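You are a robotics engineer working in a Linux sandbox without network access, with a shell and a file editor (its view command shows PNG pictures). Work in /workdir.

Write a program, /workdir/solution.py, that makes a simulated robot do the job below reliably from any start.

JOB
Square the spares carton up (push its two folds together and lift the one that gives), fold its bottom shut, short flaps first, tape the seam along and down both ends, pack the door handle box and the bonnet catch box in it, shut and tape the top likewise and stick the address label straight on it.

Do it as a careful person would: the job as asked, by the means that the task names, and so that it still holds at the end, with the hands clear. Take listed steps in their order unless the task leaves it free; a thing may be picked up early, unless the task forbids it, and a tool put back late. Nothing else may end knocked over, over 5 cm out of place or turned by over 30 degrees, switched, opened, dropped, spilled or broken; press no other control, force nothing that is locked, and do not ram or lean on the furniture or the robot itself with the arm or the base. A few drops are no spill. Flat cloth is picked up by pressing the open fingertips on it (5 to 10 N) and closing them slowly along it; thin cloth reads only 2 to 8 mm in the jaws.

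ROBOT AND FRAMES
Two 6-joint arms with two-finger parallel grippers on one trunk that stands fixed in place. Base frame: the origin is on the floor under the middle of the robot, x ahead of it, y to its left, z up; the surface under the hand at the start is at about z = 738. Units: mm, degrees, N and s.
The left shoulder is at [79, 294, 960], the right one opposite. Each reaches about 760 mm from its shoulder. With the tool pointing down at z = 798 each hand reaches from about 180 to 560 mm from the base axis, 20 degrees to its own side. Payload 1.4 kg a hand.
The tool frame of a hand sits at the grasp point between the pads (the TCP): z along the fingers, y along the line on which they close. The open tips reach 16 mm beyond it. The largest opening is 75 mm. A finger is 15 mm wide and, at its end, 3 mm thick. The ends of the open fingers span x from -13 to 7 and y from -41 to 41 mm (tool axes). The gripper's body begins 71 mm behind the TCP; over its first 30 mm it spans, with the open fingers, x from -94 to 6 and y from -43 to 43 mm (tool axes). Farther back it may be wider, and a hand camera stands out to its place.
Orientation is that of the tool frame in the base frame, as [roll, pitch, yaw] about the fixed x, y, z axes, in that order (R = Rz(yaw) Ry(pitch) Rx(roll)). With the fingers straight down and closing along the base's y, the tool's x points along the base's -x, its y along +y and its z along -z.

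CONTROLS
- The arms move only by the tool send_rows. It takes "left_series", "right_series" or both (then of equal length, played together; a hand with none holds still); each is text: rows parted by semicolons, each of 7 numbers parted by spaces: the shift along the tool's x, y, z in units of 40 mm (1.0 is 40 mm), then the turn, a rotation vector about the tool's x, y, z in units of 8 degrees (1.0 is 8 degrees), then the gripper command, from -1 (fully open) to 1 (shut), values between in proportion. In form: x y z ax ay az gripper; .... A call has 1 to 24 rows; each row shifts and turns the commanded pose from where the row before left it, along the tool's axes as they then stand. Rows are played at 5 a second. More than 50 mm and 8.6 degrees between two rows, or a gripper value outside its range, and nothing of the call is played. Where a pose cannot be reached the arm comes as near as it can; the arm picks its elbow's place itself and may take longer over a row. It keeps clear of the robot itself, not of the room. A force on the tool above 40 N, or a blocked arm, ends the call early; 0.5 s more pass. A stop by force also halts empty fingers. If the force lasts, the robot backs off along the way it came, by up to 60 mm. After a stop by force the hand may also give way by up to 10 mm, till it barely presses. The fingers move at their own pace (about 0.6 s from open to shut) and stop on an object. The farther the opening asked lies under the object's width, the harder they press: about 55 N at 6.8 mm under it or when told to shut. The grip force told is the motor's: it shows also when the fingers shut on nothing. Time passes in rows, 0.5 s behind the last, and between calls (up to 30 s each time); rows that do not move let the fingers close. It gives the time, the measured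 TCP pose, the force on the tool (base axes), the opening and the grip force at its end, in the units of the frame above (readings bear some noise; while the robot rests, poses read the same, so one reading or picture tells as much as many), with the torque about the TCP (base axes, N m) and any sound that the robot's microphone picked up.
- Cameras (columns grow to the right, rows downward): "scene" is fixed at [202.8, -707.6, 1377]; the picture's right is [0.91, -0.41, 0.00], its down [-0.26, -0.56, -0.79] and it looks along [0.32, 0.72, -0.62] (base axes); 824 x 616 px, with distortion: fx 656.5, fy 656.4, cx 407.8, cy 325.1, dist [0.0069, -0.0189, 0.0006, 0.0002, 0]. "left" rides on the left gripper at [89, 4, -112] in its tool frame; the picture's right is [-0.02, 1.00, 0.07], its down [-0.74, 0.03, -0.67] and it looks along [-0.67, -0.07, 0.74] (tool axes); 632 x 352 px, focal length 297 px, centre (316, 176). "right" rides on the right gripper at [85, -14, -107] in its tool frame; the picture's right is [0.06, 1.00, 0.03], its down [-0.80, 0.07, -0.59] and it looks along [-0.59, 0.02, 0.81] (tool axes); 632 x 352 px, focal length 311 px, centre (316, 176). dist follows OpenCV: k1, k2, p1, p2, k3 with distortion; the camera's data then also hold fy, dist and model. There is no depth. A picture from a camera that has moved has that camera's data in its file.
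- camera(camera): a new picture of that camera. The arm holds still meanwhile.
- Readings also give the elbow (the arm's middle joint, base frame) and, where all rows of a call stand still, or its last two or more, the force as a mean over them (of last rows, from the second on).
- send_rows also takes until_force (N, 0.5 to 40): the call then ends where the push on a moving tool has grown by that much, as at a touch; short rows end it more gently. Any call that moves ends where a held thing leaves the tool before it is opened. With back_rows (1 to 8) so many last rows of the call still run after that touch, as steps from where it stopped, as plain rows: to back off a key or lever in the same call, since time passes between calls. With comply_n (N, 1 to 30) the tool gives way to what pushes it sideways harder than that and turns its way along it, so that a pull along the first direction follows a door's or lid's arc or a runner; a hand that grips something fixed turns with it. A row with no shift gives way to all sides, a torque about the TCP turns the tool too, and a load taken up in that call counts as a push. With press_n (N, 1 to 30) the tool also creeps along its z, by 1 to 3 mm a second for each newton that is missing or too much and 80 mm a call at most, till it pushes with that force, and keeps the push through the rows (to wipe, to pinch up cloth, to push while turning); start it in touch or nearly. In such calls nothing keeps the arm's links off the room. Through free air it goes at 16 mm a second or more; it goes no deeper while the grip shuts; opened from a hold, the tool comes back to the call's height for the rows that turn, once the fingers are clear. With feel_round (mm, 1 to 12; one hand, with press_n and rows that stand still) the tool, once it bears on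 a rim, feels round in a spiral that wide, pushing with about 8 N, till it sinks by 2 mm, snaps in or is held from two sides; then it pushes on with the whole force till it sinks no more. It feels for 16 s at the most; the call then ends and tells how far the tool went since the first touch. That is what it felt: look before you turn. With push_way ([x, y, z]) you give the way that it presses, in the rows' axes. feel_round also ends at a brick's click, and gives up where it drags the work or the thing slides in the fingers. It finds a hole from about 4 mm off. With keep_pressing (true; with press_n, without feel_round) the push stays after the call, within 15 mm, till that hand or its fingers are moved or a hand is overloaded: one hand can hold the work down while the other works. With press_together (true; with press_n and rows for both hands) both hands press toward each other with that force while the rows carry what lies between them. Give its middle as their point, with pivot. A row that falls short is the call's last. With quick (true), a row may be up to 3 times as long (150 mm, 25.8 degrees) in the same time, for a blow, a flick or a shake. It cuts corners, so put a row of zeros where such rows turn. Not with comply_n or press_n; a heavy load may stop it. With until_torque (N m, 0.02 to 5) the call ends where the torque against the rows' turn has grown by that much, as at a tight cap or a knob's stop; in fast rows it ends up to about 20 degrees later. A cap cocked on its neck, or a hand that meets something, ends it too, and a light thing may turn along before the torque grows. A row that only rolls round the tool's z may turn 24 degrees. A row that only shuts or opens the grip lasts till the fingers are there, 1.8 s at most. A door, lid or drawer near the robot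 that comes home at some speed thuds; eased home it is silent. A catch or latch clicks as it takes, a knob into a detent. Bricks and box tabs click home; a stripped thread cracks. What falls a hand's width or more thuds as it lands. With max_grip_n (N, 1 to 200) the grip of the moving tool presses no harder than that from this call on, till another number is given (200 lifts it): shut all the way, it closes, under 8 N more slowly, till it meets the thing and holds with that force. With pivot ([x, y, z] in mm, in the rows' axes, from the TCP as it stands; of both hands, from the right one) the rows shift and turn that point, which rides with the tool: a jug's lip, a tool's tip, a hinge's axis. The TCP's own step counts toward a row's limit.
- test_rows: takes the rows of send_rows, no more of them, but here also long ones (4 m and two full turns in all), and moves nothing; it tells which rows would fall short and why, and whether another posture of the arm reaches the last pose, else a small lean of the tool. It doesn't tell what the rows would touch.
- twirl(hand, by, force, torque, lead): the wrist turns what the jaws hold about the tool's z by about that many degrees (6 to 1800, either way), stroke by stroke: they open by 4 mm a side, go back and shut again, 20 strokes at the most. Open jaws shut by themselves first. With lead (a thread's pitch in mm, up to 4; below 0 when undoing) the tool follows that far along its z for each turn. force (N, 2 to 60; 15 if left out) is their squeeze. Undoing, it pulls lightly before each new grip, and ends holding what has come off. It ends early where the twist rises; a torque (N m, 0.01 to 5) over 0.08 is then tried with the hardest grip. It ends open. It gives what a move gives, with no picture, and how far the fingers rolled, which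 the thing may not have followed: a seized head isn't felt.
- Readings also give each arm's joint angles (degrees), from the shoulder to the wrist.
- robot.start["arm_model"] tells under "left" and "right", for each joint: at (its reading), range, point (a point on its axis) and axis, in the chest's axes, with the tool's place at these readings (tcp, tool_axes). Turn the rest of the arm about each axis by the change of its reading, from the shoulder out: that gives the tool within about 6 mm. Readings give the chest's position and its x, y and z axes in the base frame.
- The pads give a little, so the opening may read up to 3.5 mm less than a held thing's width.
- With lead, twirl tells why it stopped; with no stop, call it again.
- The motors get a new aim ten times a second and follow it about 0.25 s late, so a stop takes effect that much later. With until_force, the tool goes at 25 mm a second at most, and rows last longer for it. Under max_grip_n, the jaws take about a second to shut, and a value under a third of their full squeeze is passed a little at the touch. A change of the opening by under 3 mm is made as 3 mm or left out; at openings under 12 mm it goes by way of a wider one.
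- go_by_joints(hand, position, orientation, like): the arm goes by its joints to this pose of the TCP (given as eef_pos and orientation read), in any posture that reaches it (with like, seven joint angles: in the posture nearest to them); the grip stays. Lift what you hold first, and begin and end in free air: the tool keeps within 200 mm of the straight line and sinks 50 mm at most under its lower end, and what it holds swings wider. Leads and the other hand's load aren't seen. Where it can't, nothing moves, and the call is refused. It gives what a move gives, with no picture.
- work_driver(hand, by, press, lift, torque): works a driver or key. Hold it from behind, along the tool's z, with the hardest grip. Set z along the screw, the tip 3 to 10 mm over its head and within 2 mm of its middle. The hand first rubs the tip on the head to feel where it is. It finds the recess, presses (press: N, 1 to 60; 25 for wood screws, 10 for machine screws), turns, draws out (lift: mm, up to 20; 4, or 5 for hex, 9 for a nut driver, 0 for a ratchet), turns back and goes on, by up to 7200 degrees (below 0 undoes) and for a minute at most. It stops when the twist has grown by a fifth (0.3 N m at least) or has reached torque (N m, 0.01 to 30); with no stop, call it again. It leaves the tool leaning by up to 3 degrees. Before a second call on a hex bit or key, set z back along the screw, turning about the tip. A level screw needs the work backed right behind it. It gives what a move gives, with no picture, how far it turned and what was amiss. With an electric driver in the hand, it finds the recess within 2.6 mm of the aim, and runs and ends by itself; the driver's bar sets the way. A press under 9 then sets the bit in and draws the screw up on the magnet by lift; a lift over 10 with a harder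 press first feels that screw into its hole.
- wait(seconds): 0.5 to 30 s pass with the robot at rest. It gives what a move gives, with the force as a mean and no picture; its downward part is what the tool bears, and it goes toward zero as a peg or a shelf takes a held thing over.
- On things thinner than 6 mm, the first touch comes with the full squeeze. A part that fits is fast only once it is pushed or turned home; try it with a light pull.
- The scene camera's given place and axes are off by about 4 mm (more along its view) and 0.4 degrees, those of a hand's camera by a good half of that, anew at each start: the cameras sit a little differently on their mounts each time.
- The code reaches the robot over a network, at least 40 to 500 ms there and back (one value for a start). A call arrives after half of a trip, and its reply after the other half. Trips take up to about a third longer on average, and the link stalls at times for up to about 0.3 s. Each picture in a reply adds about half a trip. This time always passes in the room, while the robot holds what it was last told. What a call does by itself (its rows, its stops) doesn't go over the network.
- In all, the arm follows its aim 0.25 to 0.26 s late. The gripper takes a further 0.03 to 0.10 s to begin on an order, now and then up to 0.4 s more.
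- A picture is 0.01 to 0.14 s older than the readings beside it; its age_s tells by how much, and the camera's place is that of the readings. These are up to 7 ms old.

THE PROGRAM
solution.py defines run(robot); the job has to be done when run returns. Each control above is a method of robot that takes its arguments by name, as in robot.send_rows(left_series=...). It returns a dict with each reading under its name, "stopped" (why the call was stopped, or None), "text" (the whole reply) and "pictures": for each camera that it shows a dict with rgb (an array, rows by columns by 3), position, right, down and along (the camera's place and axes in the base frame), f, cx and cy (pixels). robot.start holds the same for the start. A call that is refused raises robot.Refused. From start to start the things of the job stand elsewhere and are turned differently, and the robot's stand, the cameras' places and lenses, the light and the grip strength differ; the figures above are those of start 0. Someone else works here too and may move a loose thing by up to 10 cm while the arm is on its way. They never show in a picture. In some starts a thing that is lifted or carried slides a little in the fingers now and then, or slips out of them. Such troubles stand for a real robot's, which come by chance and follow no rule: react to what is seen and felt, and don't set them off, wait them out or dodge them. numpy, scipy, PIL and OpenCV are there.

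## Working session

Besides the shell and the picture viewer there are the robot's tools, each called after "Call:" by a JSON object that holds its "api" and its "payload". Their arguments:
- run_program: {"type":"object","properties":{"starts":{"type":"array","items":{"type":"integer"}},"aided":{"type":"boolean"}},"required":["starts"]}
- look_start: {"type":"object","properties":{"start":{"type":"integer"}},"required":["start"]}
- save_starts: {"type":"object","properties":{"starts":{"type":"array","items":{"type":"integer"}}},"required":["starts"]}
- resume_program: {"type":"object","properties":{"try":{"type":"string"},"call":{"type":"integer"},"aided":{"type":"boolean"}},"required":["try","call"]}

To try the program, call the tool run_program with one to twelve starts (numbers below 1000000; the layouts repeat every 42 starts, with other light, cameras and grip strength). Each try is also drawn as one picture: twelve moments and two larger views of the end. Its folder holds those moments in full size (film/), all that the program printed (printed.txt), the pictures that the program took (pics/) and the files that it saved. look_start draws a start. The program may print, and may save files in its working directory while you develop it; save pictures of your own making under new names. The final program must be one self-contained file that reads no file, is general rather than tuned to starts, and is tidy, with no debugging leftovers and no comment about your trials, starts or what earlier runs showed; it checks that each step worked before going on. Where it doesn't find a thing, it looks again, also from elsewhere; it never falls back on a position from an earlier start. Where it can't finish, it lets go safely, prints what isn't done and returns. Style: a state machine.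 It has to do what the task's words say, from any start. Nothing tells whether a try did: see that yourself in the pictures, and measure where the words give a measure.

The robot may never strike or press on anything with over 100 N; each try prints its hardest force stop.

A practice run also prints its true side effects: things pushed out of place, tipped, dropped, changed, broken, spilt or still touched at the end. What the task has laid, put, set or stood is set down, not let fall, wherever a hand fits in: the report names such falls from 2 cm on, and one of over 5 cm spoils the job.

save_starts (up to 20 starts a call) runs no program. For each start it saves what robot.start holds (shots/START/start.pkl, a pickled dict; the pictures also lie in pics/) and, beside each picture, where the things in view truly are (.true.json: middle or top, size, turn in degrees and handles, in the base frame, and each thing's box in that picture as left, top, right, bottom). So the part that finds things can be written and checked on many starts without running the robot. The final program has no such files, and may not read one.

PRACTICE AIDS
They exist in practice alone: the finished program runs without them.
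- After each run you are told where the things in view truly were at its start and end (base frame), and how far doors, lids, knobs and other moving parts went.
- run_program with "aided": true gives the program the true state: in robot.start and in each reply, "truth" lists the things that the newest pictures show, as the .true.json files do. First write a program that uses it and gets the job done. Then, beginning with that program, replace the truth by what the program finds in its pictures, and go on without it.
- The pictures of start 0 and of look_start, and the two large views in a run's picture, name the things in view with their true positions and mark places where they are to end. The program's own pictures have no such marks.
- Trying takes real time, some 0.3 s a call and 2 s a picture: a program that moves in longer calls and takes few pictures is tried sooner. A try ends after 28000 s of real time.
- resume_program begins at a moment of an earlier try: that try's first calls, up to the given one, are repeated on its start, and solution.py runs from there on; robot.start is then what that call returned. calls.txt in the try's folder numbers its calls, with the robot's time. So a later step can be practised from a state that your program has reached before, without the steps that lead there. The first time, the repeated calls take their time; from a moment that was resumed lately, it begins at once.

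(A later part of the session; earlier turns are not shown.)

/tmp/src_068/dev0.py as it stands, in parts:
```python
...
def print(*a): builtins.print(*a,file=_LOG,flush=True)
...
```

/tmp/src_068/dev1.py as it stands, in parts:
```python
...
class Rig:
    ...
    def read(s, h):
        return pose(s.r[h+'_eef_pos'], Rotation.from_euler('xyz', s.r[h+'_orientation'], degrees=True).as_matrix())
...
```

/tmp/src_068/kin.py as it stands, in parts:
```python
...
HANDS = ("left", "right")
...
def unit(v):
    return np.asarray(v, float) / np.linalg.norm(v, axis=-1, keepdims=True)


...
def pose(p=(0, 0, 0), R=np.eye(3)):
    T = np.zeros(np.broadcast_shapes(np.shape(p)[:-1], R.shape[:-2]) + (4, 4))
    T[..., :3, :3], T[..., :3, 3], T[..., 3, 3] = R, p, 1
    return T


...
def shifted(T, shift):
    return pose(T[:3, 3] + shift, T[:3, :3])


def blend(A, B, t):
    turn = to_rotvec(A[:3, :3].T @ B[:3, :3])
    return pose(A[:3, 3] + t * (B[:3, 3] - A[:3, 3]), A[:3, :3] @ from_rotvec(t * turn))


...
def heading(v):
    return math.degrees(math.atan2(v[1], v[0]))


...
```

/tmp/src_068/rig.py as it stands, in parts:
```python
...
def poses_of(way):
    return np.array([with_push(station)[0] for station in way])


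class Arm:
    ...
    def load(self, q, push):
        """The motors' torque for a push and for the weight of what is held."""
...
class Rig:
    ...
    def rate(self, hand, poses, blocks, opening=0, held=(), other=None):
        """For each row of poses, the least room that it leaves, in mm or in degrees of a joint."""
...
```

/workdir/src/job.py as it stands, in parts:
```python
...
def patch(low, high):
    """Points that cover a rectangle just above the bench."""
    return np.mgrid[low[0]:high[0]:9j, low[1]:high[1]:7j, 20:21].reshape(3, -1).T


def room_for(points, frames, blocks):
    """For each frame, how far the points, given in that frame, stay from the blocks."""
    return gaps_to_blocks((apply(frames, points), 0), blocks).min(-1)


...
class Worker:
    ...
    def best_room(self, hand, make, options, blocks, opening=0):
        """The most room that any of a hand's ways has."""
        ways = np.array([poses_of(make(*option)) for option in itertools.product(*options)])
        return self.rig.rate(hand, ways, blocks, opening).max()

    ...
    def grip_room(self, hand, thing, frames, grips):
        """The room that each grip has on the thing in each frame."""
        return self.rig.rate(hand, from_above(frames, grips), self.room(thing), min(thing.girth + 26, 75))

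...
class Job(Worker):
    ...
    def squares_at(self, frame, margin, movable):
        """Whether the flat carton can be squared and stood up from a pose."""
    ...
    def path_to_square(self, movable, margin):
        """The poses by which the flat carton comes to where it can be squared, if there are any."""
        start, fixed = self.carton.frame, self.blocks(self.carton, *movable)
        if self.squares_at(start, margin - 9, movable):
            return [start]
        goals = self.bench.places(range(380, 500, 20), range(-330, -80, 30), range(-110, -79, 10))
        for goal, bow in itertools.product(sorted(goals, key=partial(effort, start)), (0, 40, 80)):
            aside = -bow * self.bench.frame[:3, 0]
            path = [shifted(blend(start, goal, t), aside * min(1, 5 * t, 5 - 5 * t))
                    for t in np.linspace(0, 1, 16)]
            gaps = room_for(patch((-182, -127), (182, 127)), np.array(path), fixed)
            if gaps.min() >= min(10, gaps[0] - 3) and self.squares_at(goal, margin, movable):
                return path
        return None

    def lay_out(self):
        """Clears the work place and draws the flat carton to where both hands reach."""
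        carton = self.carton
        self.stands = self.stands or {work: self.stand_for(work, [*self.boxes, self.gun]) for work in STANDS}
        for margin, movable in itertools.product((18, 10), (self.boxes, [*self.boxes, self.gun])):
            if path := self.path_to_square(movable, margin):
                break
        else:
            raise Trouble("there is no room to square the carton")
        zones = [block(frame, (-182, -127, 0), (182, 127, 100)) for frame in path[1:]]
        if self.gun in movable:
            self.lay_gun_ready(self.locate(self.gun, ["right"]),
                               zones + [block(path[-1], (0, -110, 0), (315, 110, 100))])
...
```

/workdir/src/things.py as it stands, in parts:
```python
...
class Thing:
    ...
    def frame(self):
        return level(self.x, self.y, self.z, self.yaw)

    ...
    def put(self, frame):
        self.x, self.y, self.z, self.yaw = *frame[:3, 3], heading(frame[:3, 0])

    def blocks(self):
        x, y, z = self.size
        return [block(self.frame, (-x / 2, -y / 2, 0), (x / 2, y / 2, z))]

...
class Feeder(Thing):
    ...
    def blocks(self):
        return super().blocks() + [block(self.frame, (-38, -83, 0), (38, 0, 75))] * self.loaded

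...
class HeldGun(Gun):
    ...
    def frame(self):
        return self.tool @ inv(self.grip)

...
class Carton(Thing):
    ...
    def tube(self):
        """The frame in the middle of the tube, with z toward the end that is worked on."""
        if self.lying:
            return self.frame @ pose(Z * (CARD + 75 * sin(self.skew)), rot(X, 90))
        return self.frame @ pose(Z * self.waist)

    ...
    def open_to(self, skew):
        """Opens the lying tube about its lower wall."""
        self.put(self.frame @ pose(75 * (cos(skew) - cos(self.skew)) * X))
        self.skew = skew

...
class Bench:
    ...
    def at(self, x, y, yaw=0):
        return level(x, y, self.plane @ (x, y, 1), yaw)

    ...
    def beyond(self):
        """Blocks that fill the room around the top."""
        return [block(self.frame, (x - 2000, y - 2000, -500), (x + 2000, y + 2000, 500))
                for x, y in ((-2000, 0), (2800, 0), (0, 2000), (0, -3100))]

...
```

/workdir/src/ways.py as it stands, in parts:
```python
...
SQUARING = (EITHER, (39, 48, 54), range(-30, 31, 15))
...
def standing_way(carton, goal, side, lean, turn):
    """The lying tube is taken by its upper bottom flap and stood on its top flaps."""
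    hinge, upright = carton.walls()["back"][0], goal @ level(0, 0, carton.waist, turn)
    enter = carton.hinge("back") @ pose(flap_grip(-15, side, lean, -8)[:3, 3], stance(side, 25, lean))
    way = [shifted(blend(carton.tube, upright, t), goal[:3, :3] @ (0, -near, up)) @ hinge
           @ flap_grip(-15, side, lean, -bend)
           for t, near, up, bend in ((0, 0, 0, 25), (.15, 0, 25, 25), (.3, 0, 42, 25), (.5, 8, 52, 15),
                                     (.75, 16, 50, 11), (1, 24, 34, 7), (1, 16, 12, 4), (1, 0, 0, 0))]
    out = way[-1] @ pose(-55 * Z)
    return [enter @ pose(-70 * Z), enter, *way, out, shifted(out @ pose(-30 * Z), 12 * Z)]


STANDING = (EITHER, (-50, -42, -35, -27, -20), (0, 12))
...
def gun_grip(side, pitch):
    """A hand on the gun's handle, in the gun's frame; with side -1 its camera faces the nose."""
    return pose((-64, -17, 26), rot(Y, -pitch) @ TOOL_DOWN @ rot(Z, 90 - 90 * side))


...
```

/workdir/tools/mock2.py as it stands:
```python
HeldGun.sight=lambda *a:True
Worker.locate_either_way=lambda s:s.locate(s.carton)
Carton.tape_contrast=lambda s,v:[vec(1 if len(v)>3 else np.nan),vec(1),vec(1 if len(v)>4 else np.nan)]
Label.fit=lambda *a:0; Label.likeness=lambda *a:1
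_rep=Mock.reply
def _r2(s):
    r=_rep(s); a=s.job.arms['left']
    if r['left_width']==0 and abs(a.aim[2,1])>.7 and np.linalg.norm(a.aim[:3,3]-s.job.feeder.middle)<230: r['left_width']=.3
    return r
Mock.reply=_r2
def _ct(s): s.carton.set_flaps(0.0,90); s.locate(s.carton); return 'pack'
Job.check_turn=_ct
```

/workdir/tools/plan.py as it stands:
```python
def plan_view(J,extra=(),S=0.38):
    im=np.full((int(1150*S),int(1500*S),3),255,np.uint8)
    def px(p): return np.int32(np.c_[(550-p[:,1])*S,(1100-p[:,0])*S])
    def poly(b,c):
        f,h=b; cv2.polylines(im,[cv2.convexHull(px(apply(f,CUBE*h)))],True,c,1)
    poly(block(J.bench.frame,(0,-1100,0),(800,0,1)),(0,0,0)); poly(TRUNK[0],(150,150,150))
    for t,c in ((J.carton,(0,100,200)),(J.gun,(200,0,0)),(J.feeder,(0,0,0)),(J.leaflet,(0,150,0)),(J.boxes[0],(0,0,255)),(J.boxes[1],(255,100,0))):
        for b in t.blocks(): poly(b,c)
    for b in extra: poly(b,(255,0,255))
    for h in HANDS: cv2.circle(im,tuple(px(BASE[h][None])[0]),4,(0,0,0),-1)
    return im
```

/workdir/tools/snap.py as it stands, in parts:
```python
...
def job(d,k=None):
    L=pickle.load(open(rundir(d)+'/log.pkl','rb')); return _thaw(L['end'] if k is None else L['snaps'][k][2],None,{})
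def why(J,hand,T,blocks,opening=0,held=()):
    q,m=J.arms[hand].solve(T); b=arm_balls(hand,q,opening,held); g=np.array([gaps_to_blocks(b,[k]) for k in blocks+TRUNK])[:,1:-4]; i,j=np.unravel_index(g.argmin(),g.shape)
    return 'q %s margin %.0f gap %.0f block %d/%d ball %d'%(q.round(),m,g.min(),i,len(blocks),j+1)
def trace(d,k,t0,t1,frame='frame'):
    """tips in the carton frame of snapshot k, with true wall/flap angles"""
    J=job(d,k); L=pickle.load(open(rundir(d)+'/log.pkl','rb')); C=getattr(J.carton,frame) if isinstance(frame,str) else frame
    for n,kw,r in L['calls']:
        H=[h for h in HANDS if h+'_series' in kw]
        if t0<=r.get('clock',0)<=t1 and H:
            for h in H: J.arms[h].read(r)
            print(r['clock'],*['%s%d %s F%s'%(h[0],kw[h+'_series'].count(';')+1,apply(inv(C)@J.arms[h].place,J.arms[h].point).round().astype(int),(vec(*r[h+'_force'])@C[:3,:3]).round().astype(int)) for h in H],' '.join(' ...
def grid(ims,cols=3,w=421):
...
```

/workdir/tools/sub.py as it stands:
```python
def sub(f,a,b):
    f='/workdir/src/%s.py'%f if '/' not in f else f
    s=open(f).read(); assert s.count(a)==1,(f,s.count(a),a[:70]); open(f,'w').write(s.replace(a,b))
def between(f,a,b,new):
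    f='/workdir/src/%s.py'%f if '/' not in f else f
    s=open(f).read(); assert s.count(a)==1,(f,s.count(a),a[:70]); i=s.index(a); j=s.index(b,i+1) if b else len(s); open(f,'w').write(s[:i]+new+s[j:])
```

View /workdir/v/a.png

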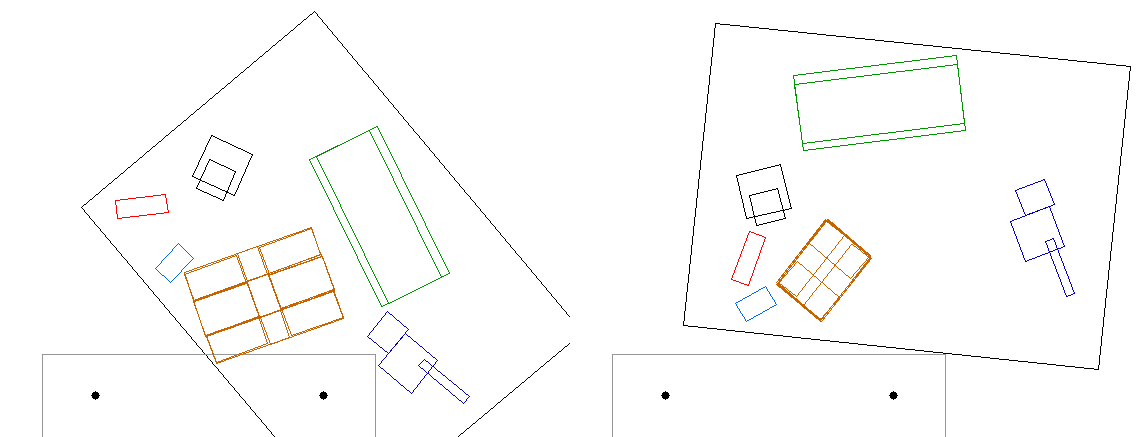

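```bash
cd /workdir && cat > /tmp/t.py <<'E'
exec(open('/workdir/tools/snap.py').read())
J=job('068_start10$',4); mov=J.boxes
print({k:(v[:2,3].round(),round(heading(v[:3,0]))) for k,v in J.stands.items()})
def sq(frame):
    carton, room = copy.copy(J.carton), J.room(J.carton, *mov)
    carton.put(frame); tube = copy.copy(carton); tube.open_to(85)
    steps = [(hand, partial(squaring_way, carton, hand), SQUARING) for hand in HANDS]
    steps.append(("left", partial(standing_way, tube, J.stands["short"]), STANDING))
    return [room_for(patch((-205, -60), (205, 60)), frame, J.bench.beyond())]+[J.best_room(*s, room, 20) for s in steps]
start=J.carton.frame; fixed=J.blocks(J.carton,*mov)
for x in (380,420,460):
  for y in (-150,-120,-90,-60):
    for yaw in (-110,-95,-80):
        g=J.bench.at(x,y,yaw); r=np.round(sq(g))
        G=[]
        for bow in (0,40,80):
            aside = -bow * J.bench.frame[:3, 0]
            path = [shifted(blend(start, g, t), aside * min(1, 5 * t, 5 - 5 * t)) for t in np.linspace(0, 1, 16)]
            G.append(room_for(patch((-182, -127), (182, 127)), np.array(path), fixed).min())
        if r.min()>-5: print(x,y,yaw,r,np.round(G))
J=job('068_start1$',17); g=J.gun
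print(g.x,g.y,g.yaw)
grips = np.array([gun_grip(*grip) for grip in ((-1, 24), (1, 15), (1, 30), (-1, 5), (1, 0), (1, 42))])
print(J.grip_room('right',g,g.frame,grips))
for G in grips: print(why(J,'right',g.frame@G,J.room(g)),why(J,'right',shifted(g.frame@G,65*Z),J.room(g)))
E
python3 /tmp/t.py; grep -A8 "^17 " runs/068_start1/out.txt | cut -c1-150;  awk '/^class Gun/,/^class HeldGun/' src/things.py
```

```text
{'short': (array([ 378., -130.]), -83), 'long': (array([ 385., -130.]), -41), 'tape': (array([ 412., -140.]), -43), 'turn': (array([ 400., -145.]), -55)}
380 -90 -110 [59. 15. 11.  2.] [-7. 12. 38.]
380 -90 -95 [26. 21. 19.  3.] [-1. 15. 45.]
380 -60 -110 [36.  8. 23.  0.] [ 1. 17. 39.]
380 -60 -95 [ 3. 21. 23. -2.] [ 7. 21. 42.]
420 -90 -95 [52. 21.  7.  6.] [-23.  -3.  21.]
420 -60 -95 [29. 21. 23.  1.] [-21.  -6.  16.]
420 -60 -80 [ 8. 21. -1. 13.] [-15.  -3.  23.]
460 -60 -95 [54. 15. 22.  6.] [-22. -22. -11.]
462.33084726540307 -695.7021306548285 21.036148111188872
[ -5.1 -29.7 -13.2 -17.8 -49.2  -4.2]
q [-62.  81.  31.  66.  24.  97.] margin 3 gap 30 block 0/21 ball 27 q [-62.  80.  17.  80.  24.  97.] margin -5 gap 77 block 21/21 ball 1
q [-51.  85.  14.  77.  14. -72.] margin -20 gap 49 block 0/21 ball 26 q [-51.  78.  14.  84.  14. -72.] margin -30 gap 81 block 21/21 ball 1
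q [-56.  85.  14.  73.  29. -75.] margin -8 gap 54 block 0/21 ball 26 q [-56.  78.  14.  80.  29. -75.] margin -13 gap 80 block 21/21 ball 1
q [-57.  86.  14.  79.   5. 102.] margin -9 gap 41 block 0/21 ball 27 q [-57.  79.  14.  86.   5. 102.] margin -18 gap 79 block 21/21 ball 1
q [-47.  86.  14.  81.   0. -68.] margin -40 gap 41 block 0/21 ball 26 q [-47.  79.  14.  87.   0. -68.] margin -49 gap 79 block 21/21 ball 1
q [-59.  77.  34.  60.  41. -77.] margin 5 gap 30 block 0/21 ball 19 q [-59.  78.  18.  76.  41. -77.] margin -4 gap 82 block 21/21 ball 1
17 take_gun t879 cpu115
  see carton #102 (414 -99 -43) err [2 1 0] -1.1 skew 88/87 rblf 87/91 51/53 87/89 54/53 0.85
  see tape g #103 (462 -697 20) err [2 3 1] 1.2  0.70
take_gun: there is no room to turn the tape gun
18 recover t926 cpu124
Not done: tape the bottom; pack the door handle box; pack the bonnet catch box; fold the top; tape the top; stick the label on straight; put the tape 
class Gun(Thing):
    """The tape gun on its side: x runs along the handle to the nose, the roll lies toward y."""

    name, size, sure = "tape gun", (307, 125, 58), 0.25
    weight, balance, point, girth = 4.5, vec(10, 0, 29), vec(141, -50, 29), 22
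    lift, stand_off = 25, 30

    def parts(self):
        return [(slab((-153, -27, 18), (-33, -7, 42)), "bluish"), (drum(26, 7, 54, 5, 53), "card"),
                (drum(26, 7, 38, 54, 54), "any"), (drum(26, 7, 36, 54, 54), "bluish")]

    def blocks(self):
        return [block(self.frame, (-154, -28, 0), (0, -6, 44)), block(self.frame, (-30, -48, 0), (82, 62, 58)),
                block(self.frame, (82, -63, 0), (154, 20, 58))]

    def balls(self):
        return np.array([(26 + 30 * cos(a), 7 + 30 * sin(a), 29, 30) for a in range(0, 360, 60)]
                        + [(141, -50, 15, 15), (141, -50, 43, 15), (110, -15, 29, 29)]
                        + [(x, -17, 29, 17) for x in (-60, -100, -140)])


class HeldGun(Gun):
```

```bash
cd /workdir && cat tools/mock.py mm.sh f.sh; cat > /tmp/t.py <<'E'
exec(open('/workdir/tools/snap.py').read())
J=job('068_start10$',4); mov=J.boxes
carton, room = copy.copy(J.carton), J.room(J.carton, *mov)
carton.put(J.bench.at(380,-90,-95)); tube = copy.copy(carton); tube.open_to(85)
O=list(itertools.product(*STANDING)); W=np.array([poses_of(standing_way(tube,J.stands['short'],*o)) for o in O]); r=J.rig.rate('left',W,room,20); o=r.argmax(); print(O[o],r[o])
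for T in W[o]: print(why(J,'left',T,room,20))
E
python3 /tmp/t.py
```

```text
"""python3 tools/mock.py STARTS [v] [s=STOP] : plans the whole job with perfect perception and an ideal robot"""
import sys,traceback
exec(open('/workdir/tools/layouts.py').read())
for _n in ('ways','job'): exec(compile(open('/workdir/src/%s.py'%_n).read(),'/workdir/src/%s.py'%_n,'exec'))
class Mock:
    Refused=KeyError
    def __init__(s,k): s.start=pickle.load(open(f'/workdir/shots/{k}/start.pkl','rb')); s.t=0; s.calls=0; s.pics=0
    def reply(s):
        r=dict(stopped=None,text='',heard='rip snap'); s.calls+=1
        for h,a in s.job.arms.items():
            q=a.joints; T=link_frames(h,q-droop(h,q))[-1]; r[h+'_eef_pos']=T[:3,3]; r[h+'_orientation']=Rotation.from_matrix(T[:3,:3]).as_euler('xyz',degrees=True)
            w=a.opening; j=s.job; r[h+'_force']=np.zeros(3)
            for t in (j.gun,*j.boxes):
                if j.leaflet and (a.thing is t or (t in j.things() and gaps_to_blocks((a.aim[:3,3],0),t.blocks())<0)): w=max(w,t.girth-1)
            if w==0 and j.leaflet and gaps_to_blocks((a.aim[:3,3],0),j.carton.blocks())<25: w=3
            r[h+'_width']=w
        return r
    def send_rows(s,**k): s.t+=0.7+0.2*max(v.count(';')+1 for n,v in k.items() if 'series' in n); return s.reply()
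    def wait(s,seconds): s.t+=seconds+.2; return s.reply()
def _look(self,*c): self.rig.wait(.5); self.rig.robot.pics+=len(c); return list(c)
Eyes.look=_look; Worker.find_in=lambda *a,**k:True
if os.path.exists('/workdir/tools/mock2.py'): exec(open('/workdir/tools/mock2.py').read())
def make(k):
    m=Mock(k%42); j=m.job=Job(m); j.come_home(); f='/workdir/v/survey%d.pkl'%(k%42)
    if os.path.exists(f):
        S=pickle.load(open(f,'rb')); j.leaflet=object.__new__(Leaflet); j.bench=object.__new__(Bench)
        for t,v in zip((j.carton,j.gun,j.feeder,j.leaflet,j.bench,*j.boxes),(S['carton'],S['gun'],S['feeder'],S['leaflet'],S['bench'],*S['boxes'])): vars(t).update({a:b for a,b in v.items() if a[:2]!='__'})
    else:
        A=layout(k%42); j.bench=A['bench']; j.carton=A['carton']; j.boxes=[A['door'],A['bonnet']]; j.feeder=A.get('feeder') or Feeder(); j.gun=A.get('gun') or Gun(); j.leaflet=A.get('leaflet') or object.__new__(Leaflet)
        for n,t,p in (('feeder',j.feeder,(360,-150,0,-100)),('gun',j.gun,(260,-910,0,-10)),('leaflet',j.leaflet,(560,-500,0,-92))):
            if n not in A: t.put(j.bench.frame@level(*p))
    j.gun_place=j.gun.frame; j.waiting=list(j.boxes); j.boxes[0].lane=1; j.boxes[1].lane=-1
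    return m,j
def keep_surveys():
    for d in sorted(glob.glob('/workdir/runs/*/log.pkl')):
        if int(d.split('/')[-2][:3])<49: continue
        f='/workdir/v/survey%d.pkl'%(int(d.split('start')[1].split('/')[0].split('_')[0])%42)
        if not os.path.exists(f):
            S=pickle.load(open(d,'rb'))['snaps']
            if len(S)>2 and S[0][0]=='come_home' and S[2][0]=='lay_out': pickle.dump(S[2][2],open(f,'wb'))
if __name__=='__main__' and len(sys.argv)>1:
    keep_surveys(); A=dict((a+'=').split('=')[:2] for a in sys.argv[2:])
    if 'v' in A:
        _c=Rig.choose
        def ch(self,h,mk,o,b,cost=None,**k):
            r=_c(self,h,mk,o,b,*([cost] if cost else []),**k); print('   choose',h,r if np.ndim(r[0])==0 else '',self.rate(h,np.array([poses_of(mk(*r))]),b,**k)); return r
        Rig.choose=ch
    for k in eval('['+sys.argv[1]+']'):
        m,j=make(k); state='lay_out'; t0=time.time(); seq=[]
        try:
            while state and hasattr(j,state) and state!=A.get('s') and len(seq)<40:
                if 'v' in A: print(state,round(m.t))
                seq.append(state); state=j.step(state)
            print(k,'ok',state,'t%.0f calls %d pics %d cpu %.0f'%(m.t,m.calls,m.pics,time.time()-t0),'lay_outs',seq.count('lay_out'))
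        except Exception as e:
            exec(open('/workdir/tools/plan.py').read()); cv2.imwrite('/tmp/fail%d.png'%k,cv2.putText(plan_view(j,S=.3),str(k),(5,20),0,.7,(0,0,0))); m.job=None; j.rig.robot=None; pickle.dump(j,open('/tmp/fail%d.pkl'%k,'wb'))
            print(k,'FAIL',state,len(seq),repr(e)[:70],' '.join('%s:%d'%(f.name,f.lineno) for f in traceback.extract_tb(e.__traceback__)[2:6]))
# sh mm.sh "a,b" "c,d" [args]: two mocks in parallel
cd /workdir; export OMP_NUM_THREADS=1 OPENBLAS_NUM_THREADS=1
python3 -u tools/mock.py $1 $3 > /tmp/m1.txt 2>&1 & python3 -u tools/mock.py $2 $3 > /tmp/m2.txt 2>&1; wait; cat /tmp/m1.txt /tmp/m2.txt | cut -c1-220
python3 - "$@" <<'P'
import cv2,sys,numpy as np
I=[cv2.imread('/tmp/fail%s.png'%k)[30:,20:-40] for k in sys.argv[1:]]; n=min(3,len(I)); I+=[I[0]*0]*(-len(I)%n)
for i,k in zip(I,sys.argv[1:]): cv2.putText(i,k,(5,20),0,.7,(0,0,0))
cv2.imwrite('/workdir/v/a.png',np.vstack([np.hstack(I[i:i+n]) for i in range(0,len(I),n)]))
P
(-1, -42, 12) 3.158041530074911
q [-72. -16. 172. -46.  21.  65.] margin 3 gap 54 block 10/10 ball 16
q [-66.   9. 160. -60.  15.  67.] margin 15 gap 46 block 10/10 ball 16
q [-65.   4. 159. -54.  14.  68.] margin 16 gap 60 block 10/10 ball 16
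q [-60.  -6. 141. -19.   7.  57.] margin 34 gap 126 block 11/10 ball 8
q [-54.  -3. 121.   4.  -1.  48.] margin 54 gap 157 block 11/10 ball 7
q [-52.   5. 105.  16.  -3.  40.] margin 70 gap 160 block 11/10 ball 5
q [-46.  21.  78.  36. -14.  29.] margin 51 gap 153 block 10/10 ball 1
q [-41.  40.  51.  53. -24.  19.] margin 24 gap 136 block 10/10 ball 1
q [-42.  39.  58.  46. -22.  20.] margin 36 gap 138 block 10/10 ball 1
q [-42.  39.  61.  42. -19.  23.] margin 38 gap 137 block 10/10 ball 1
q [-39.  32.  64.  47. -20.  25.] margin 40 gap 145 block 10/10 ball 1
q [-38.  29.  60.  54. -21.  26.] margin 33 gap 147 block 10/10 ball 1
```

```bash
cd /workdir && python3 - <<'E'
exec(open('/workdir/tools/sub.py').read())
sub('ways','enter @ pose(-70 * Z)','enter @ pose(-60 * Z)')
sub('job','itertools.product((18, 10), (self.boxes','itertools.product((18, 10, 4), (self.boxes')
sub('job','self.squares_at(start, margin - 9, movable)','self.squares_at(start, max(margin - 9, 0), movable)')
sub('job','range(-330, -80, 30), range(-110, -79, 10)','range(-330, -50, 30), range(-110, -79, 10)')
sub('job','((-1, 24), (1, 15), (1, 30), (-1, 5), (1, 0), (1, 42))','((-1, 24), (1, 15), (1, 30), (-1, 5), (1, 0), (1, 42), (-1, 38), (1, 52))')
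E
cat > /tmp/t.py <<'E'
exec(open('/workdir/tools/snap.py').read())
J=job('068_start1$',17); g=J.gun
grips = np.array([gun_grip(*grip) for grip in ((-1, 38), (1, 52),(-1,48))])
print(J.grip_room('right',g,g.frame,grips))
trace('068_start1$',13,595,640,'top')
print()
trace('068_start5$',25,1340,1480,job('068_start5$',26).carton.top)
E
python3 /tmp/t.py | grep -v "F\[ *-\?[0-3] \+-\?[0-3] \+-\?[0-3]\]  *$" | cut -c1-170; grep -A12 "^13 " runs/068_start1/out.txt | cut -c1-150; grep -A10 "^25 " runs/068_start5/out.txt | cut -c1-150
```

```text
[  3.    3.6 -10.8]
596.3 l1 [-72 -29 144] F[0 0 1] r1 [ 54 -72 133] F[ 0 -1  0] bb-4 lw90 
601.5 l21 [-108  -35   86] F[-1  0  0] lw90 bb-4 
604.4 r11 [108 -32  87] F[ 0  1 -1] lw90 bb-4 
606.9 l9 [-119  -34   33] F[1 1 1] r9 [121 -31  36] F[-1  0  1] lw90 bb-4 
608.1 l1 [-119  -32   35] F[1 0 0] r1 [122 -31  36] F[-1 -1  1] lb-15 rb-20 lw90 bb-4 
609.1 l1 [-116  -32   35] F[1 0 0] rb-19 lw90 bb-4 
614.6 l24 [-74 -40  22] F[-7  0  2] r24 [129 -30  36] F[4 0 2] lb12 rb-18 lw88 bb-4 
615.6 l2 [-76 -41  13] F[-6  0  5] r2 [131 -29  36] F[4 0 4] lb8 rb-18 lw87 bb-4 
616.7 r1 [125 -29  37] F[2 0 0] lb2 lw87 bb-4 
621.8 l22 [-75 -44   3] F[-6  0  3] r22 [ 77 -28  24] F[ 9  1 10] lb2 rb48 lw83 bb-4 
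625.0 l15 [-80 -38  -2] F[0 0 0] r15 [ 81 -26  27] F[1 0 2] rb39 lw83 bb-5 
626.9 l1 [-81 -37  -4] F[-1 -1  0] rb40 lw83 bb-5 
629.2 l8 [-91 -40  59] F[1 0 0] rb28 bb-5 lw80 
631.4 r1 [ 81 -23  20] F[ 1 -1  3] rb27 bb-5 lw80 
633.4 r7 [ 92 -33  75] F[-1  0 -1] rb25 lw80 bb-5 
636.6 l7 [-71 -36 141] F[0 1 1] rb25 bb-5 lw80 

1341.8 l1 [-84   1 140] F[ 0  0 -1] r1 [  1 -91 129] F[-1  0  0] rt84 lt90 lw87 rb90 bb90 lb90 fb90 
1343.8 l6 [-107   75  -32] F[1 0 0] lw87 lt90 lb90 rt84 fb90 bb90 
1346.1 r7 [  95 -109  -29] F[1 0 0] lw87 lt90 rt84 lb90 rb90 fb90 bb90 
1350.8 l19 [-99   5 -31] F[-7  2  2] r19 [112 -28 -36] F[ 6 -3 -1] lw88 lt90 rt84 rb90 lb90 bb90 fb90 
1351.9 l2 [-108  -12  -30] F[-6  1  0] r2 [108 -11 -35] F[ 6 -1  0] lw88 lt90 rt84 rb90 lb90 bb90 fb90 
1352.8 l1 [-109  -12  -30] F[-6  0  1] r1 [108 -10 -35] F[ 7 -2  0] lw88 lt90 rt84 rb90 lb90 bb90 fb90 
1355.8 l11 [-136  -12  -33] F[1 0 0] r11 [139 -13 -31] F[-2  0  0] lw88 rt84 lt90 lb90 rb90 fb90 bb90 
1358.2 l7 [-78   7 130] F[ 0 -1  0] rt84 rb90 lt90 bb90 fb90 lw88 lb90 
1362.8 r10 [ -6 -97 142] F[1 1 0] lt90 rt84 lw88 lb90 fb90 bb90 rb90 
1372.6 l1 [-78   7 133] F[-1  0 -1] r1 [ -7 -98 142] F[-1  0  0] lt90 rt84 lw88 fb90 bb90 rb90 
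1377.3 l17 [-118   64   76] F[0 0 0] lt90 lw88 rt84 fb90 bb90 rb90 
1380.2 r11 [  6 -45 105] F[ 0 -1  0] lt90 rt84 lw88 bb90 fb90 rb90 
1382.4 l7 [-72  64  48] F[-1  0  1] r7 [  6 -43  29] F[0 1 0] rt84 lt90 lw88 bb90 rb90 fb90 
1383.5 l1 [-71  63  48] F[-1  0  0] rt84 lt90 lw88 bb90 rb90 fb90 
1385.4 r6 [  5 -48 -10] F[ 0 -2  1] rt97 lt97 bb90 rb90 lw88 fb90 
1389.6 l17 [-70  17  23] F[-2  0  7] lt98 bt-9 rt97 lw88 ft61 bb90 rb90 fb90 
1402.0 l5 [-70  32  40] F[-1  0 -1] lt98 rt97 ft36 lw88 bb90 rb90 fb90 
1403.2 l1 [-70  33  40] F[0 1 0] lt98 rt97 ft34 lw88 bb90 rb90 fb90 
1406.1 l10 [-121   17   66] F[ 0 -2 -2] r10 [  6 -44 103] F[ 0 -2 -1] lt90 lw88 ft34 rt84 fb90 bb90 rb90 
1409.3 l12 [-98  -2 153] F[ 0 -1 -1] ft34 rt84 lt90 lw88 bb90 rb90 fb90 
1414.0 r11 [  3 -98 140] F[-1 -2  0] lt90 ft34 rt84 lw88 bb90 rb90 fb90 
1424.0 l1 [-97  -2 152] F[0 1 0] r1 [  3 -98 140] F[ 0 -1 -1] lt90 ft34 rt84 lw88 bb90 rb90 fb90 
1429.1 l18 [-3 90 52] F[-2 -1  0] ft34 lt90 rt84 fb90 lw88 rb90 bb90 
1431.3 r6 [   9 -121  -17] F[-1  0  1] ft34 bb90 rt84 lt90 rb90 lw88 fb90 
1437.0 l24 [-11  10  26] F[1 2 4] r24 [ 14 -82  -3] F[ 1 -2  1] ft68 lt90 rt87 bb90 lw88 fb90 rb90 
1439.9 l11 [-11   8  -1] F[-1  0 10] r11 [  8 -98 -15] F[0 0 0] ft90 lt90 rt90 lw88 fb90 bb90 rb90 
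1454.6 l16 [-4 90 57] F[0 1 1] r16 [   8 -120  -16] F[0 1 0] ft53 bb90 lt90 rt85 lw88 rb90 fb90 
1460.2 l24 [ -7  64 -16] F[1 6 0] r24 [  7 -79  54] F[-1 -7  2] bt10 ft53 lt90 fb90 rt86 lw88 rb90 bb90 
1465.5 l23 [  0  85 -18] F[1 3 1] r23 [ -2 -71  -6] F[  1 -11  21] bt7 ft53 lt90 fb90 rt86 bb90 lw88 rb90 
13 fold_short t595 cpu78
fold_short: stopped in row 13 (right hand): the force on the tool passed its limit at 43 N (the readings are from after the stop); the commanded pose 
14 recover t626 cpu79
  see carton #87 (363 -105 -78) err [3 5 0] -1.3 skew 80/80 rblf 21/25 -6/-5 6/1 0/0 0.85
  see carton #87 (409 -98 -74) err [ 49  13 -49] 2.6 skew 96/80 rblf 3/25 -15/-5 -6/1 0/0 0.71
15 fold_short t655 cpu90
  see carton #90 (364 -107 -76) err [2 0 0] -0.4 skew 87/87 rblf 90/94 -6/-5 93/93 0/-2 0.90
16 fold_long t719 cpu95
  see carton #93 (384 -112 -40) err [3 1 0] -0.2 skew 87/87 rblf 90/91 -6/-5 81/89 0/-2 0.91
  see carton #96 (382 -118 -39) err [2 0 0] -0.9 skew 88/87 rblf 87/92 33/32 93/89 0/-1 0.83
  see carton #99 (389 -118 -38) err [ 3 -1  0] -0.7 skew 87/87 rblf 90/91 54/53 90/90 51/53 0.86
17 take_gun t879 cpu115
  see carton #102 (414 -99 -43) err [2 1 0] -1.1 skew 88/87 rblf 87/91 51/53 87/89 54/53 0.85
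25 fold_long t1340 cpu177
  see carton #133 (384 -73 -41) err [-1  0  2] -0.3 skew 93/92 rblf 81/84 0/0 90/90 0/0 0.85
  see carton #136 (384 -73 -41) err [-1  0  2] -1.1 skew 93/92 rblf 81/84 36/34 90/90 -3/-1 0.71
  see carton #139 (394 -63 -42) err [-2 -2  2] -1.0 skew 92/92 rblf 84/86 51/53 90/90 9/7 0.87
fold_long: the long flaps do not stay down
26 recover t1494 cpu195
  see carton #142 (394 -62 -41) err [-2 -2  2] -0.8 skew 92/92 rblf 84/86 51/53 90/90 9/7 0.80
  see carton #142 (390 -70 -41) err [ -6 -10  26] -0.8 skew 88/92 rblf 111/86 54/53 105/90 69/7 0.64
27 fold_long t1518 cpu202
  see carton #145 (395 -61 -49) err [-2 -2  2] -1.1 skew 92/92 rblf 87/88 51/53 96/90 54/53 0.94
28 take_gun t1585 cpu205
```

```bash
cd /workdir && cat >> tools/snap.py <<'E'
def tipped(r,C):
    for t in r.get('truth') or []:
        if t['name'].endswith(' wall'):
            w=-unit(t['axis'])@C[:3,:3]; return 'T%s'%np.degrees(np.arcsin(w[:2]*np.sign(w[2]))).round().astype(int) if .5<abs(w[2])<.9993 else ''
    return ''
def spans(state,pat='06[1-9]*'):
    for d in sorted(glob.glob('/workdir/runs/'+pat)):
        try: S=pickle.load(open(d+'/log.pkl','rb'))['snaps']
        except Exception: continue
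        for k,s in enumerate(S[:-1]):
            if s[0]==state: yield d.split('/')[-1]+'$',k,s[1],S[k+1][1]
E
python3 - <<'E'
exec(open('/workdir/tools/sub.py').read())
sub('/workdir/tools/snap.py',"""if 'now' in t and abs(t['now'])>2 and 'back wall' not in t['name'] and 'right wall' not in t['name']),r.get('heard') or '')""","""if 'now' in t and abs(t['now'])>2 and 'back wall' not in t['name'] and 'right wall' not in t['name'] and not (J.carton.lower and 'bottom' in t['name'])),r.get('heard') or '',tipped(r,C))""")
sub('/workdir/tools/snap.py',"def trace(d,k,t0,t1,frame='frame'):","def trace(d,k,t0,t1,frame='frame',least=0):")
sub('/workdir/tools/snap.py',"if t0<=r.get('clock',0)<=t1 and H:","if t0<=r.get('clock',0)<=t1 and H and max(np.linalg.norm(r[h+'_force']) for h in H)>least:")
E
cat > /tmp/t.py <<'E'
exec(open('/workdir/tools/snap.py').read())
for d,k,t0,t1 in spans('fold_long','06[48]*'):
    print(d,k); trace(d,k,t1-42,t1-22,job(d,k+1).carton.top,3)
for d,k,t0,t1 in spans('fold_short','068*'):
    print(d,k); trace(d,k,t1-62,t1-28,job(d,k+1).carton.top,3)
E
python3 /tmp/t.py | cut -c1-150
```

```text
064_start12$ 11
576.7 l16 [-93 -33 -33] F[-8  0  0] r16 [129   9 -35] F[6 1 0] lw86 bb13  
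577.6 l1 [-93 -36 -33] F[-7 -1  1] r1 [129   9 -35] F[6 1 0] lw86 bb13  
578.4 l1 [-93 -36 -33] F[-6 -1  0] r1 [129  11 -35] F[ 7  1 -1] lw86 bb13  
064_start22$ 7
600.6 l24 [ -3  76 -18] F[1 6 0] r24 [ -9 -55  46] F[-1 -7  5] fb25 bb53 lb90 rb89 bt3 lw87  
603.6 l11 [ -1  80 -16] F[1 0 0] r11 [-11 -31   0] F[-1 -1 11] fb90 bb53 lb90 rb90 lw87 bt3 ft2  
064_start22$ 32
1637.4 l24 [  0  69 -22] F[2 6 0] r24 [  4 -68  39] F[ 1 -8  4] bt20 ft53 lt89 rt86 lw88  
1640.5 l11 [  4  90 -24] F[1 3 1] r11 [ -6 -67  -7] F[  0 -15  25] bt7 ft53 lt89 rt86 lw88  
064_start22$ 34
1728.0 l24 [ -4  76 -20] F[ 0  3 -1] r24 [ -4 -49  46] F[-1 -6  4] bt30 ft53 lt89 rt87 lw88  
1731.0 l11 [  1  82 -19] F[ 1  0 -1] r11 [ -4 -24  -2] F[1 0 9] bt90 ft53 lt90 rt90 lw88  
064_start3$ 11
685.1 l24 [  0  77 -20] F[1 7 0] r24 [-11 -58  41] F[ 0 -8  4] fb24 bb53 lb91 rb89 bt3 lw87  
688.0 l11 [  1  81 -21] F[0 2 0] r11 [-10 -33  -3] F[ 0 -2 12] fb90 bb53 lb91 rb90 lw87 bt4  
064_start5$ 10
645.7 l13 [  1 101  54] F[-3 -2 -1] r13 [ -12 -107  -16] F[0 0 0] bb53 lb91 ft2 rb90 lw87  
651.3 l24 [ -1  76 -18] F[ 0  5 -1] r24 [-12 -53  46] F[-1 -6  3] fb29 bb53 lb91 rb89 bt2 lw87  
654.2 l11 [  0  80 -19] F[0 0 0] r11 [-12 -31  -1] F[-1 -1 10] fb90 bb53 lb91 rb90 lw87 bt3 ft2  
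068_start1$ 16
844.2 l24 [ -4  76 -19] F[-1  5  0] r24 [-11 -66  52] F[ 0 -7  3] fb16 bb53 lb89 rb91 lw87  
849.1 l21 [ -3  81 -19] F[-1  1 -1] r21 [-11 -32   0] F[-1 -2 12] fb90 bb53 lb90 rb91 lw87 bt4  
068_start3$ 12
742.8 l24 [ -2  77 -19] F[1 6 0] r24 [ -9 -61  54] F[-2 -7  3] fb15 bb53 lb90 rb89 lw87  T[0 2]
747.7 l21 [ -2  80 -20] F[-1 -1 -1] r21 [-10 -29  -4] F[-1 -1 10] fb90 bb53 lb90 rb90 lw87 bt2 ft2  
068_start3$ 27
1575.2 l24 [ -1  75 -20] F[3 7 1] r24 [  0 -68  51] F[-1 -6  2] bt10 ft53 lt89 rt86 lw88  
1580.5 l23 [  1  79 -19] F[-2  0  1] r23 [ -1 -31  -5] F[ 1 -2 12] bt90 ft53 lt90 rt90 lw88  
068_start5$ 9
663.7 l24 [  0  77 -19] F[ 0  7 -1] r24 [ -7 -62  55] F[-1 -7  2] fb15 bb53 lb90 rb89 lw87  
668.6 l21 [  1  79 -17] F[-1  0  0] r21 [ -8 -30  -1] F[ 0 -2 11] fb90 bb53 lb90 rb90 lw87 bt3 ft2  
068_start5$ 25
1460.2 l24 [ -7  63 -16] F[1 6 0] r24 [  7 -79  54] F[-1 -7  2] bt10 ft53 lt90 rt86 lw88  
1465.5 l23 [  0  85 -18] F[1 3 1] r23 [ -2 -71  -6] F[  1 -11  21] bt7 ft53 lt90 rt86 lw88  
068_start5$ 27
1552.7 l24 [-6 73  3] F[-2  4  4] r24 [ 13 -59  53] F[ 1 -4  2] bt17 ft53 lt90 rt86 lw88  
1558.3 l24 [-6 77  2] F[0 0 3] r24 [  5 -29  -3] F[ 1  0 12] bt90 ft53 rt90 lt90 lw88  
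068_start1$ 13
570.9 l24 [-5 81 47] F[ 0 -1  3] lw90 bt3  
068_start1$ 15
673.0 l24 [-54 -37  32] F[-4 -1  5] r24 [125 -43 -26] F[1 0 0] lb54 fb-4 rb25 lw84 bb-5  
674.3 l2 [-49 -36  24] F[-1  0  7] r2 [125 -44 -26] F[2 0 0] lb64 fb-4 rb25 lw86 bb-5  
680.6 l24 [-43 -34  17] F[-3  1  3] r24 [ 54 -41  47] F[ 2 -1  1] lb74 rb42 lw87 bb-5  
682.7 l7 [-44 -34  17] F[-1  1  3] r7 [ 37 -41  20] F[0 0 4] lb74 rb74 lw87 bb-5  
686.3 l15 [-63 -35 -44] F[4 0 9] r15 [ 61 -43 -46] F[-4 -1  7] lb149 rb150 lw88 bb-5  
068_start3$ 11
579.3 l24 [-40 -35  28] F[-1 -2  4] r24 [131 -21  37] F[ 0 -2  0] rb-20 lb56 lw90 bb-4  
580.5 l2 [-37 -34  20] F[-1 -1  4] r2 [131 -21  37] F[ 1  1 -1] rb-20 lb67 lw90 bb-4  
586.5 l21 [-37 -35  12] F[-2  0  3] r21 [ 46 -31  22] F[2 2 5] rb64 lb79 lw88 bb-4  
590.2 l15 [-62 -37 -50] F[3 0 8] r15 [ 62 -30 -37] F[-6  0  8] rb145 lb151 lw88 bb-4  
068_start3$ 26
1413.7 l24 [-43 -39  25] F[-3 -1  3] r24 [125 -30  35] F[1 0 0] rt-20 lt60 lw88  
1414.8 l2 [-39 -39  17] F[-2 -1  4] r2 [125 -30  35] F[ 0 -1 -1] rt-20 lt70 lw88  
1421.0 l21 [-37 -38  13] F[0 2 3] r21 [ 46 -36  21] F[ 0 -1  5] rt65 lt76 lw88  
1424.7 l15 [-52 -40 -36] F[ 3 -1 10] r15 [ 56 -36 -35] F[-5 -1  9] rt132 lt134 lw88  
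068_start5$ 8
498.5 l24 [-41 -33  23] F[-2  2  4] r24 [126 -23  40] F[1 0 2] rb-21 lb65 lw89 bb-4  
499.4 l1 [-41 -32  19] F[-2 -1  3] r1 [126 -23  40] F[1 1 2] rb-21 lb70 lw89 bb-4  
506.0 l23 [-38 -32  15] F[-2  1  3] r23 [ 45 -30  24] F[0 0 4] lb78 rb67 lw87 bb-4  
509.6 l14 [-61 -34 -47] F[4 0 7] r14 [ 60 -30 -36] F[-5  1 12] lb150 rb144 lw87 bb-4  
068_start5$ 24
1295.2 l24 [-40 -32  29] F[-2 -2  4] r24 [125 -25  39] F[ 0 -2  0] rt-20 lt59 lw87  
1296.3 l2 [-37 -31  22] F[-1  1  5] r2 [125 -25  39] F[0 0 1] rt-20 lt67 lw87  
1302.6 l22 [-35 -31  18] F[-1 -1  3] r22 [ 44 -32  23] F[ 1 -2  4] rt66 lt73 lw87  
1306.4 l15 [-60 -34 -44] F[6 1 7] r15 [ 58 -32 -37] F[-5 -2  8] rt139 lt150 lw87  
```

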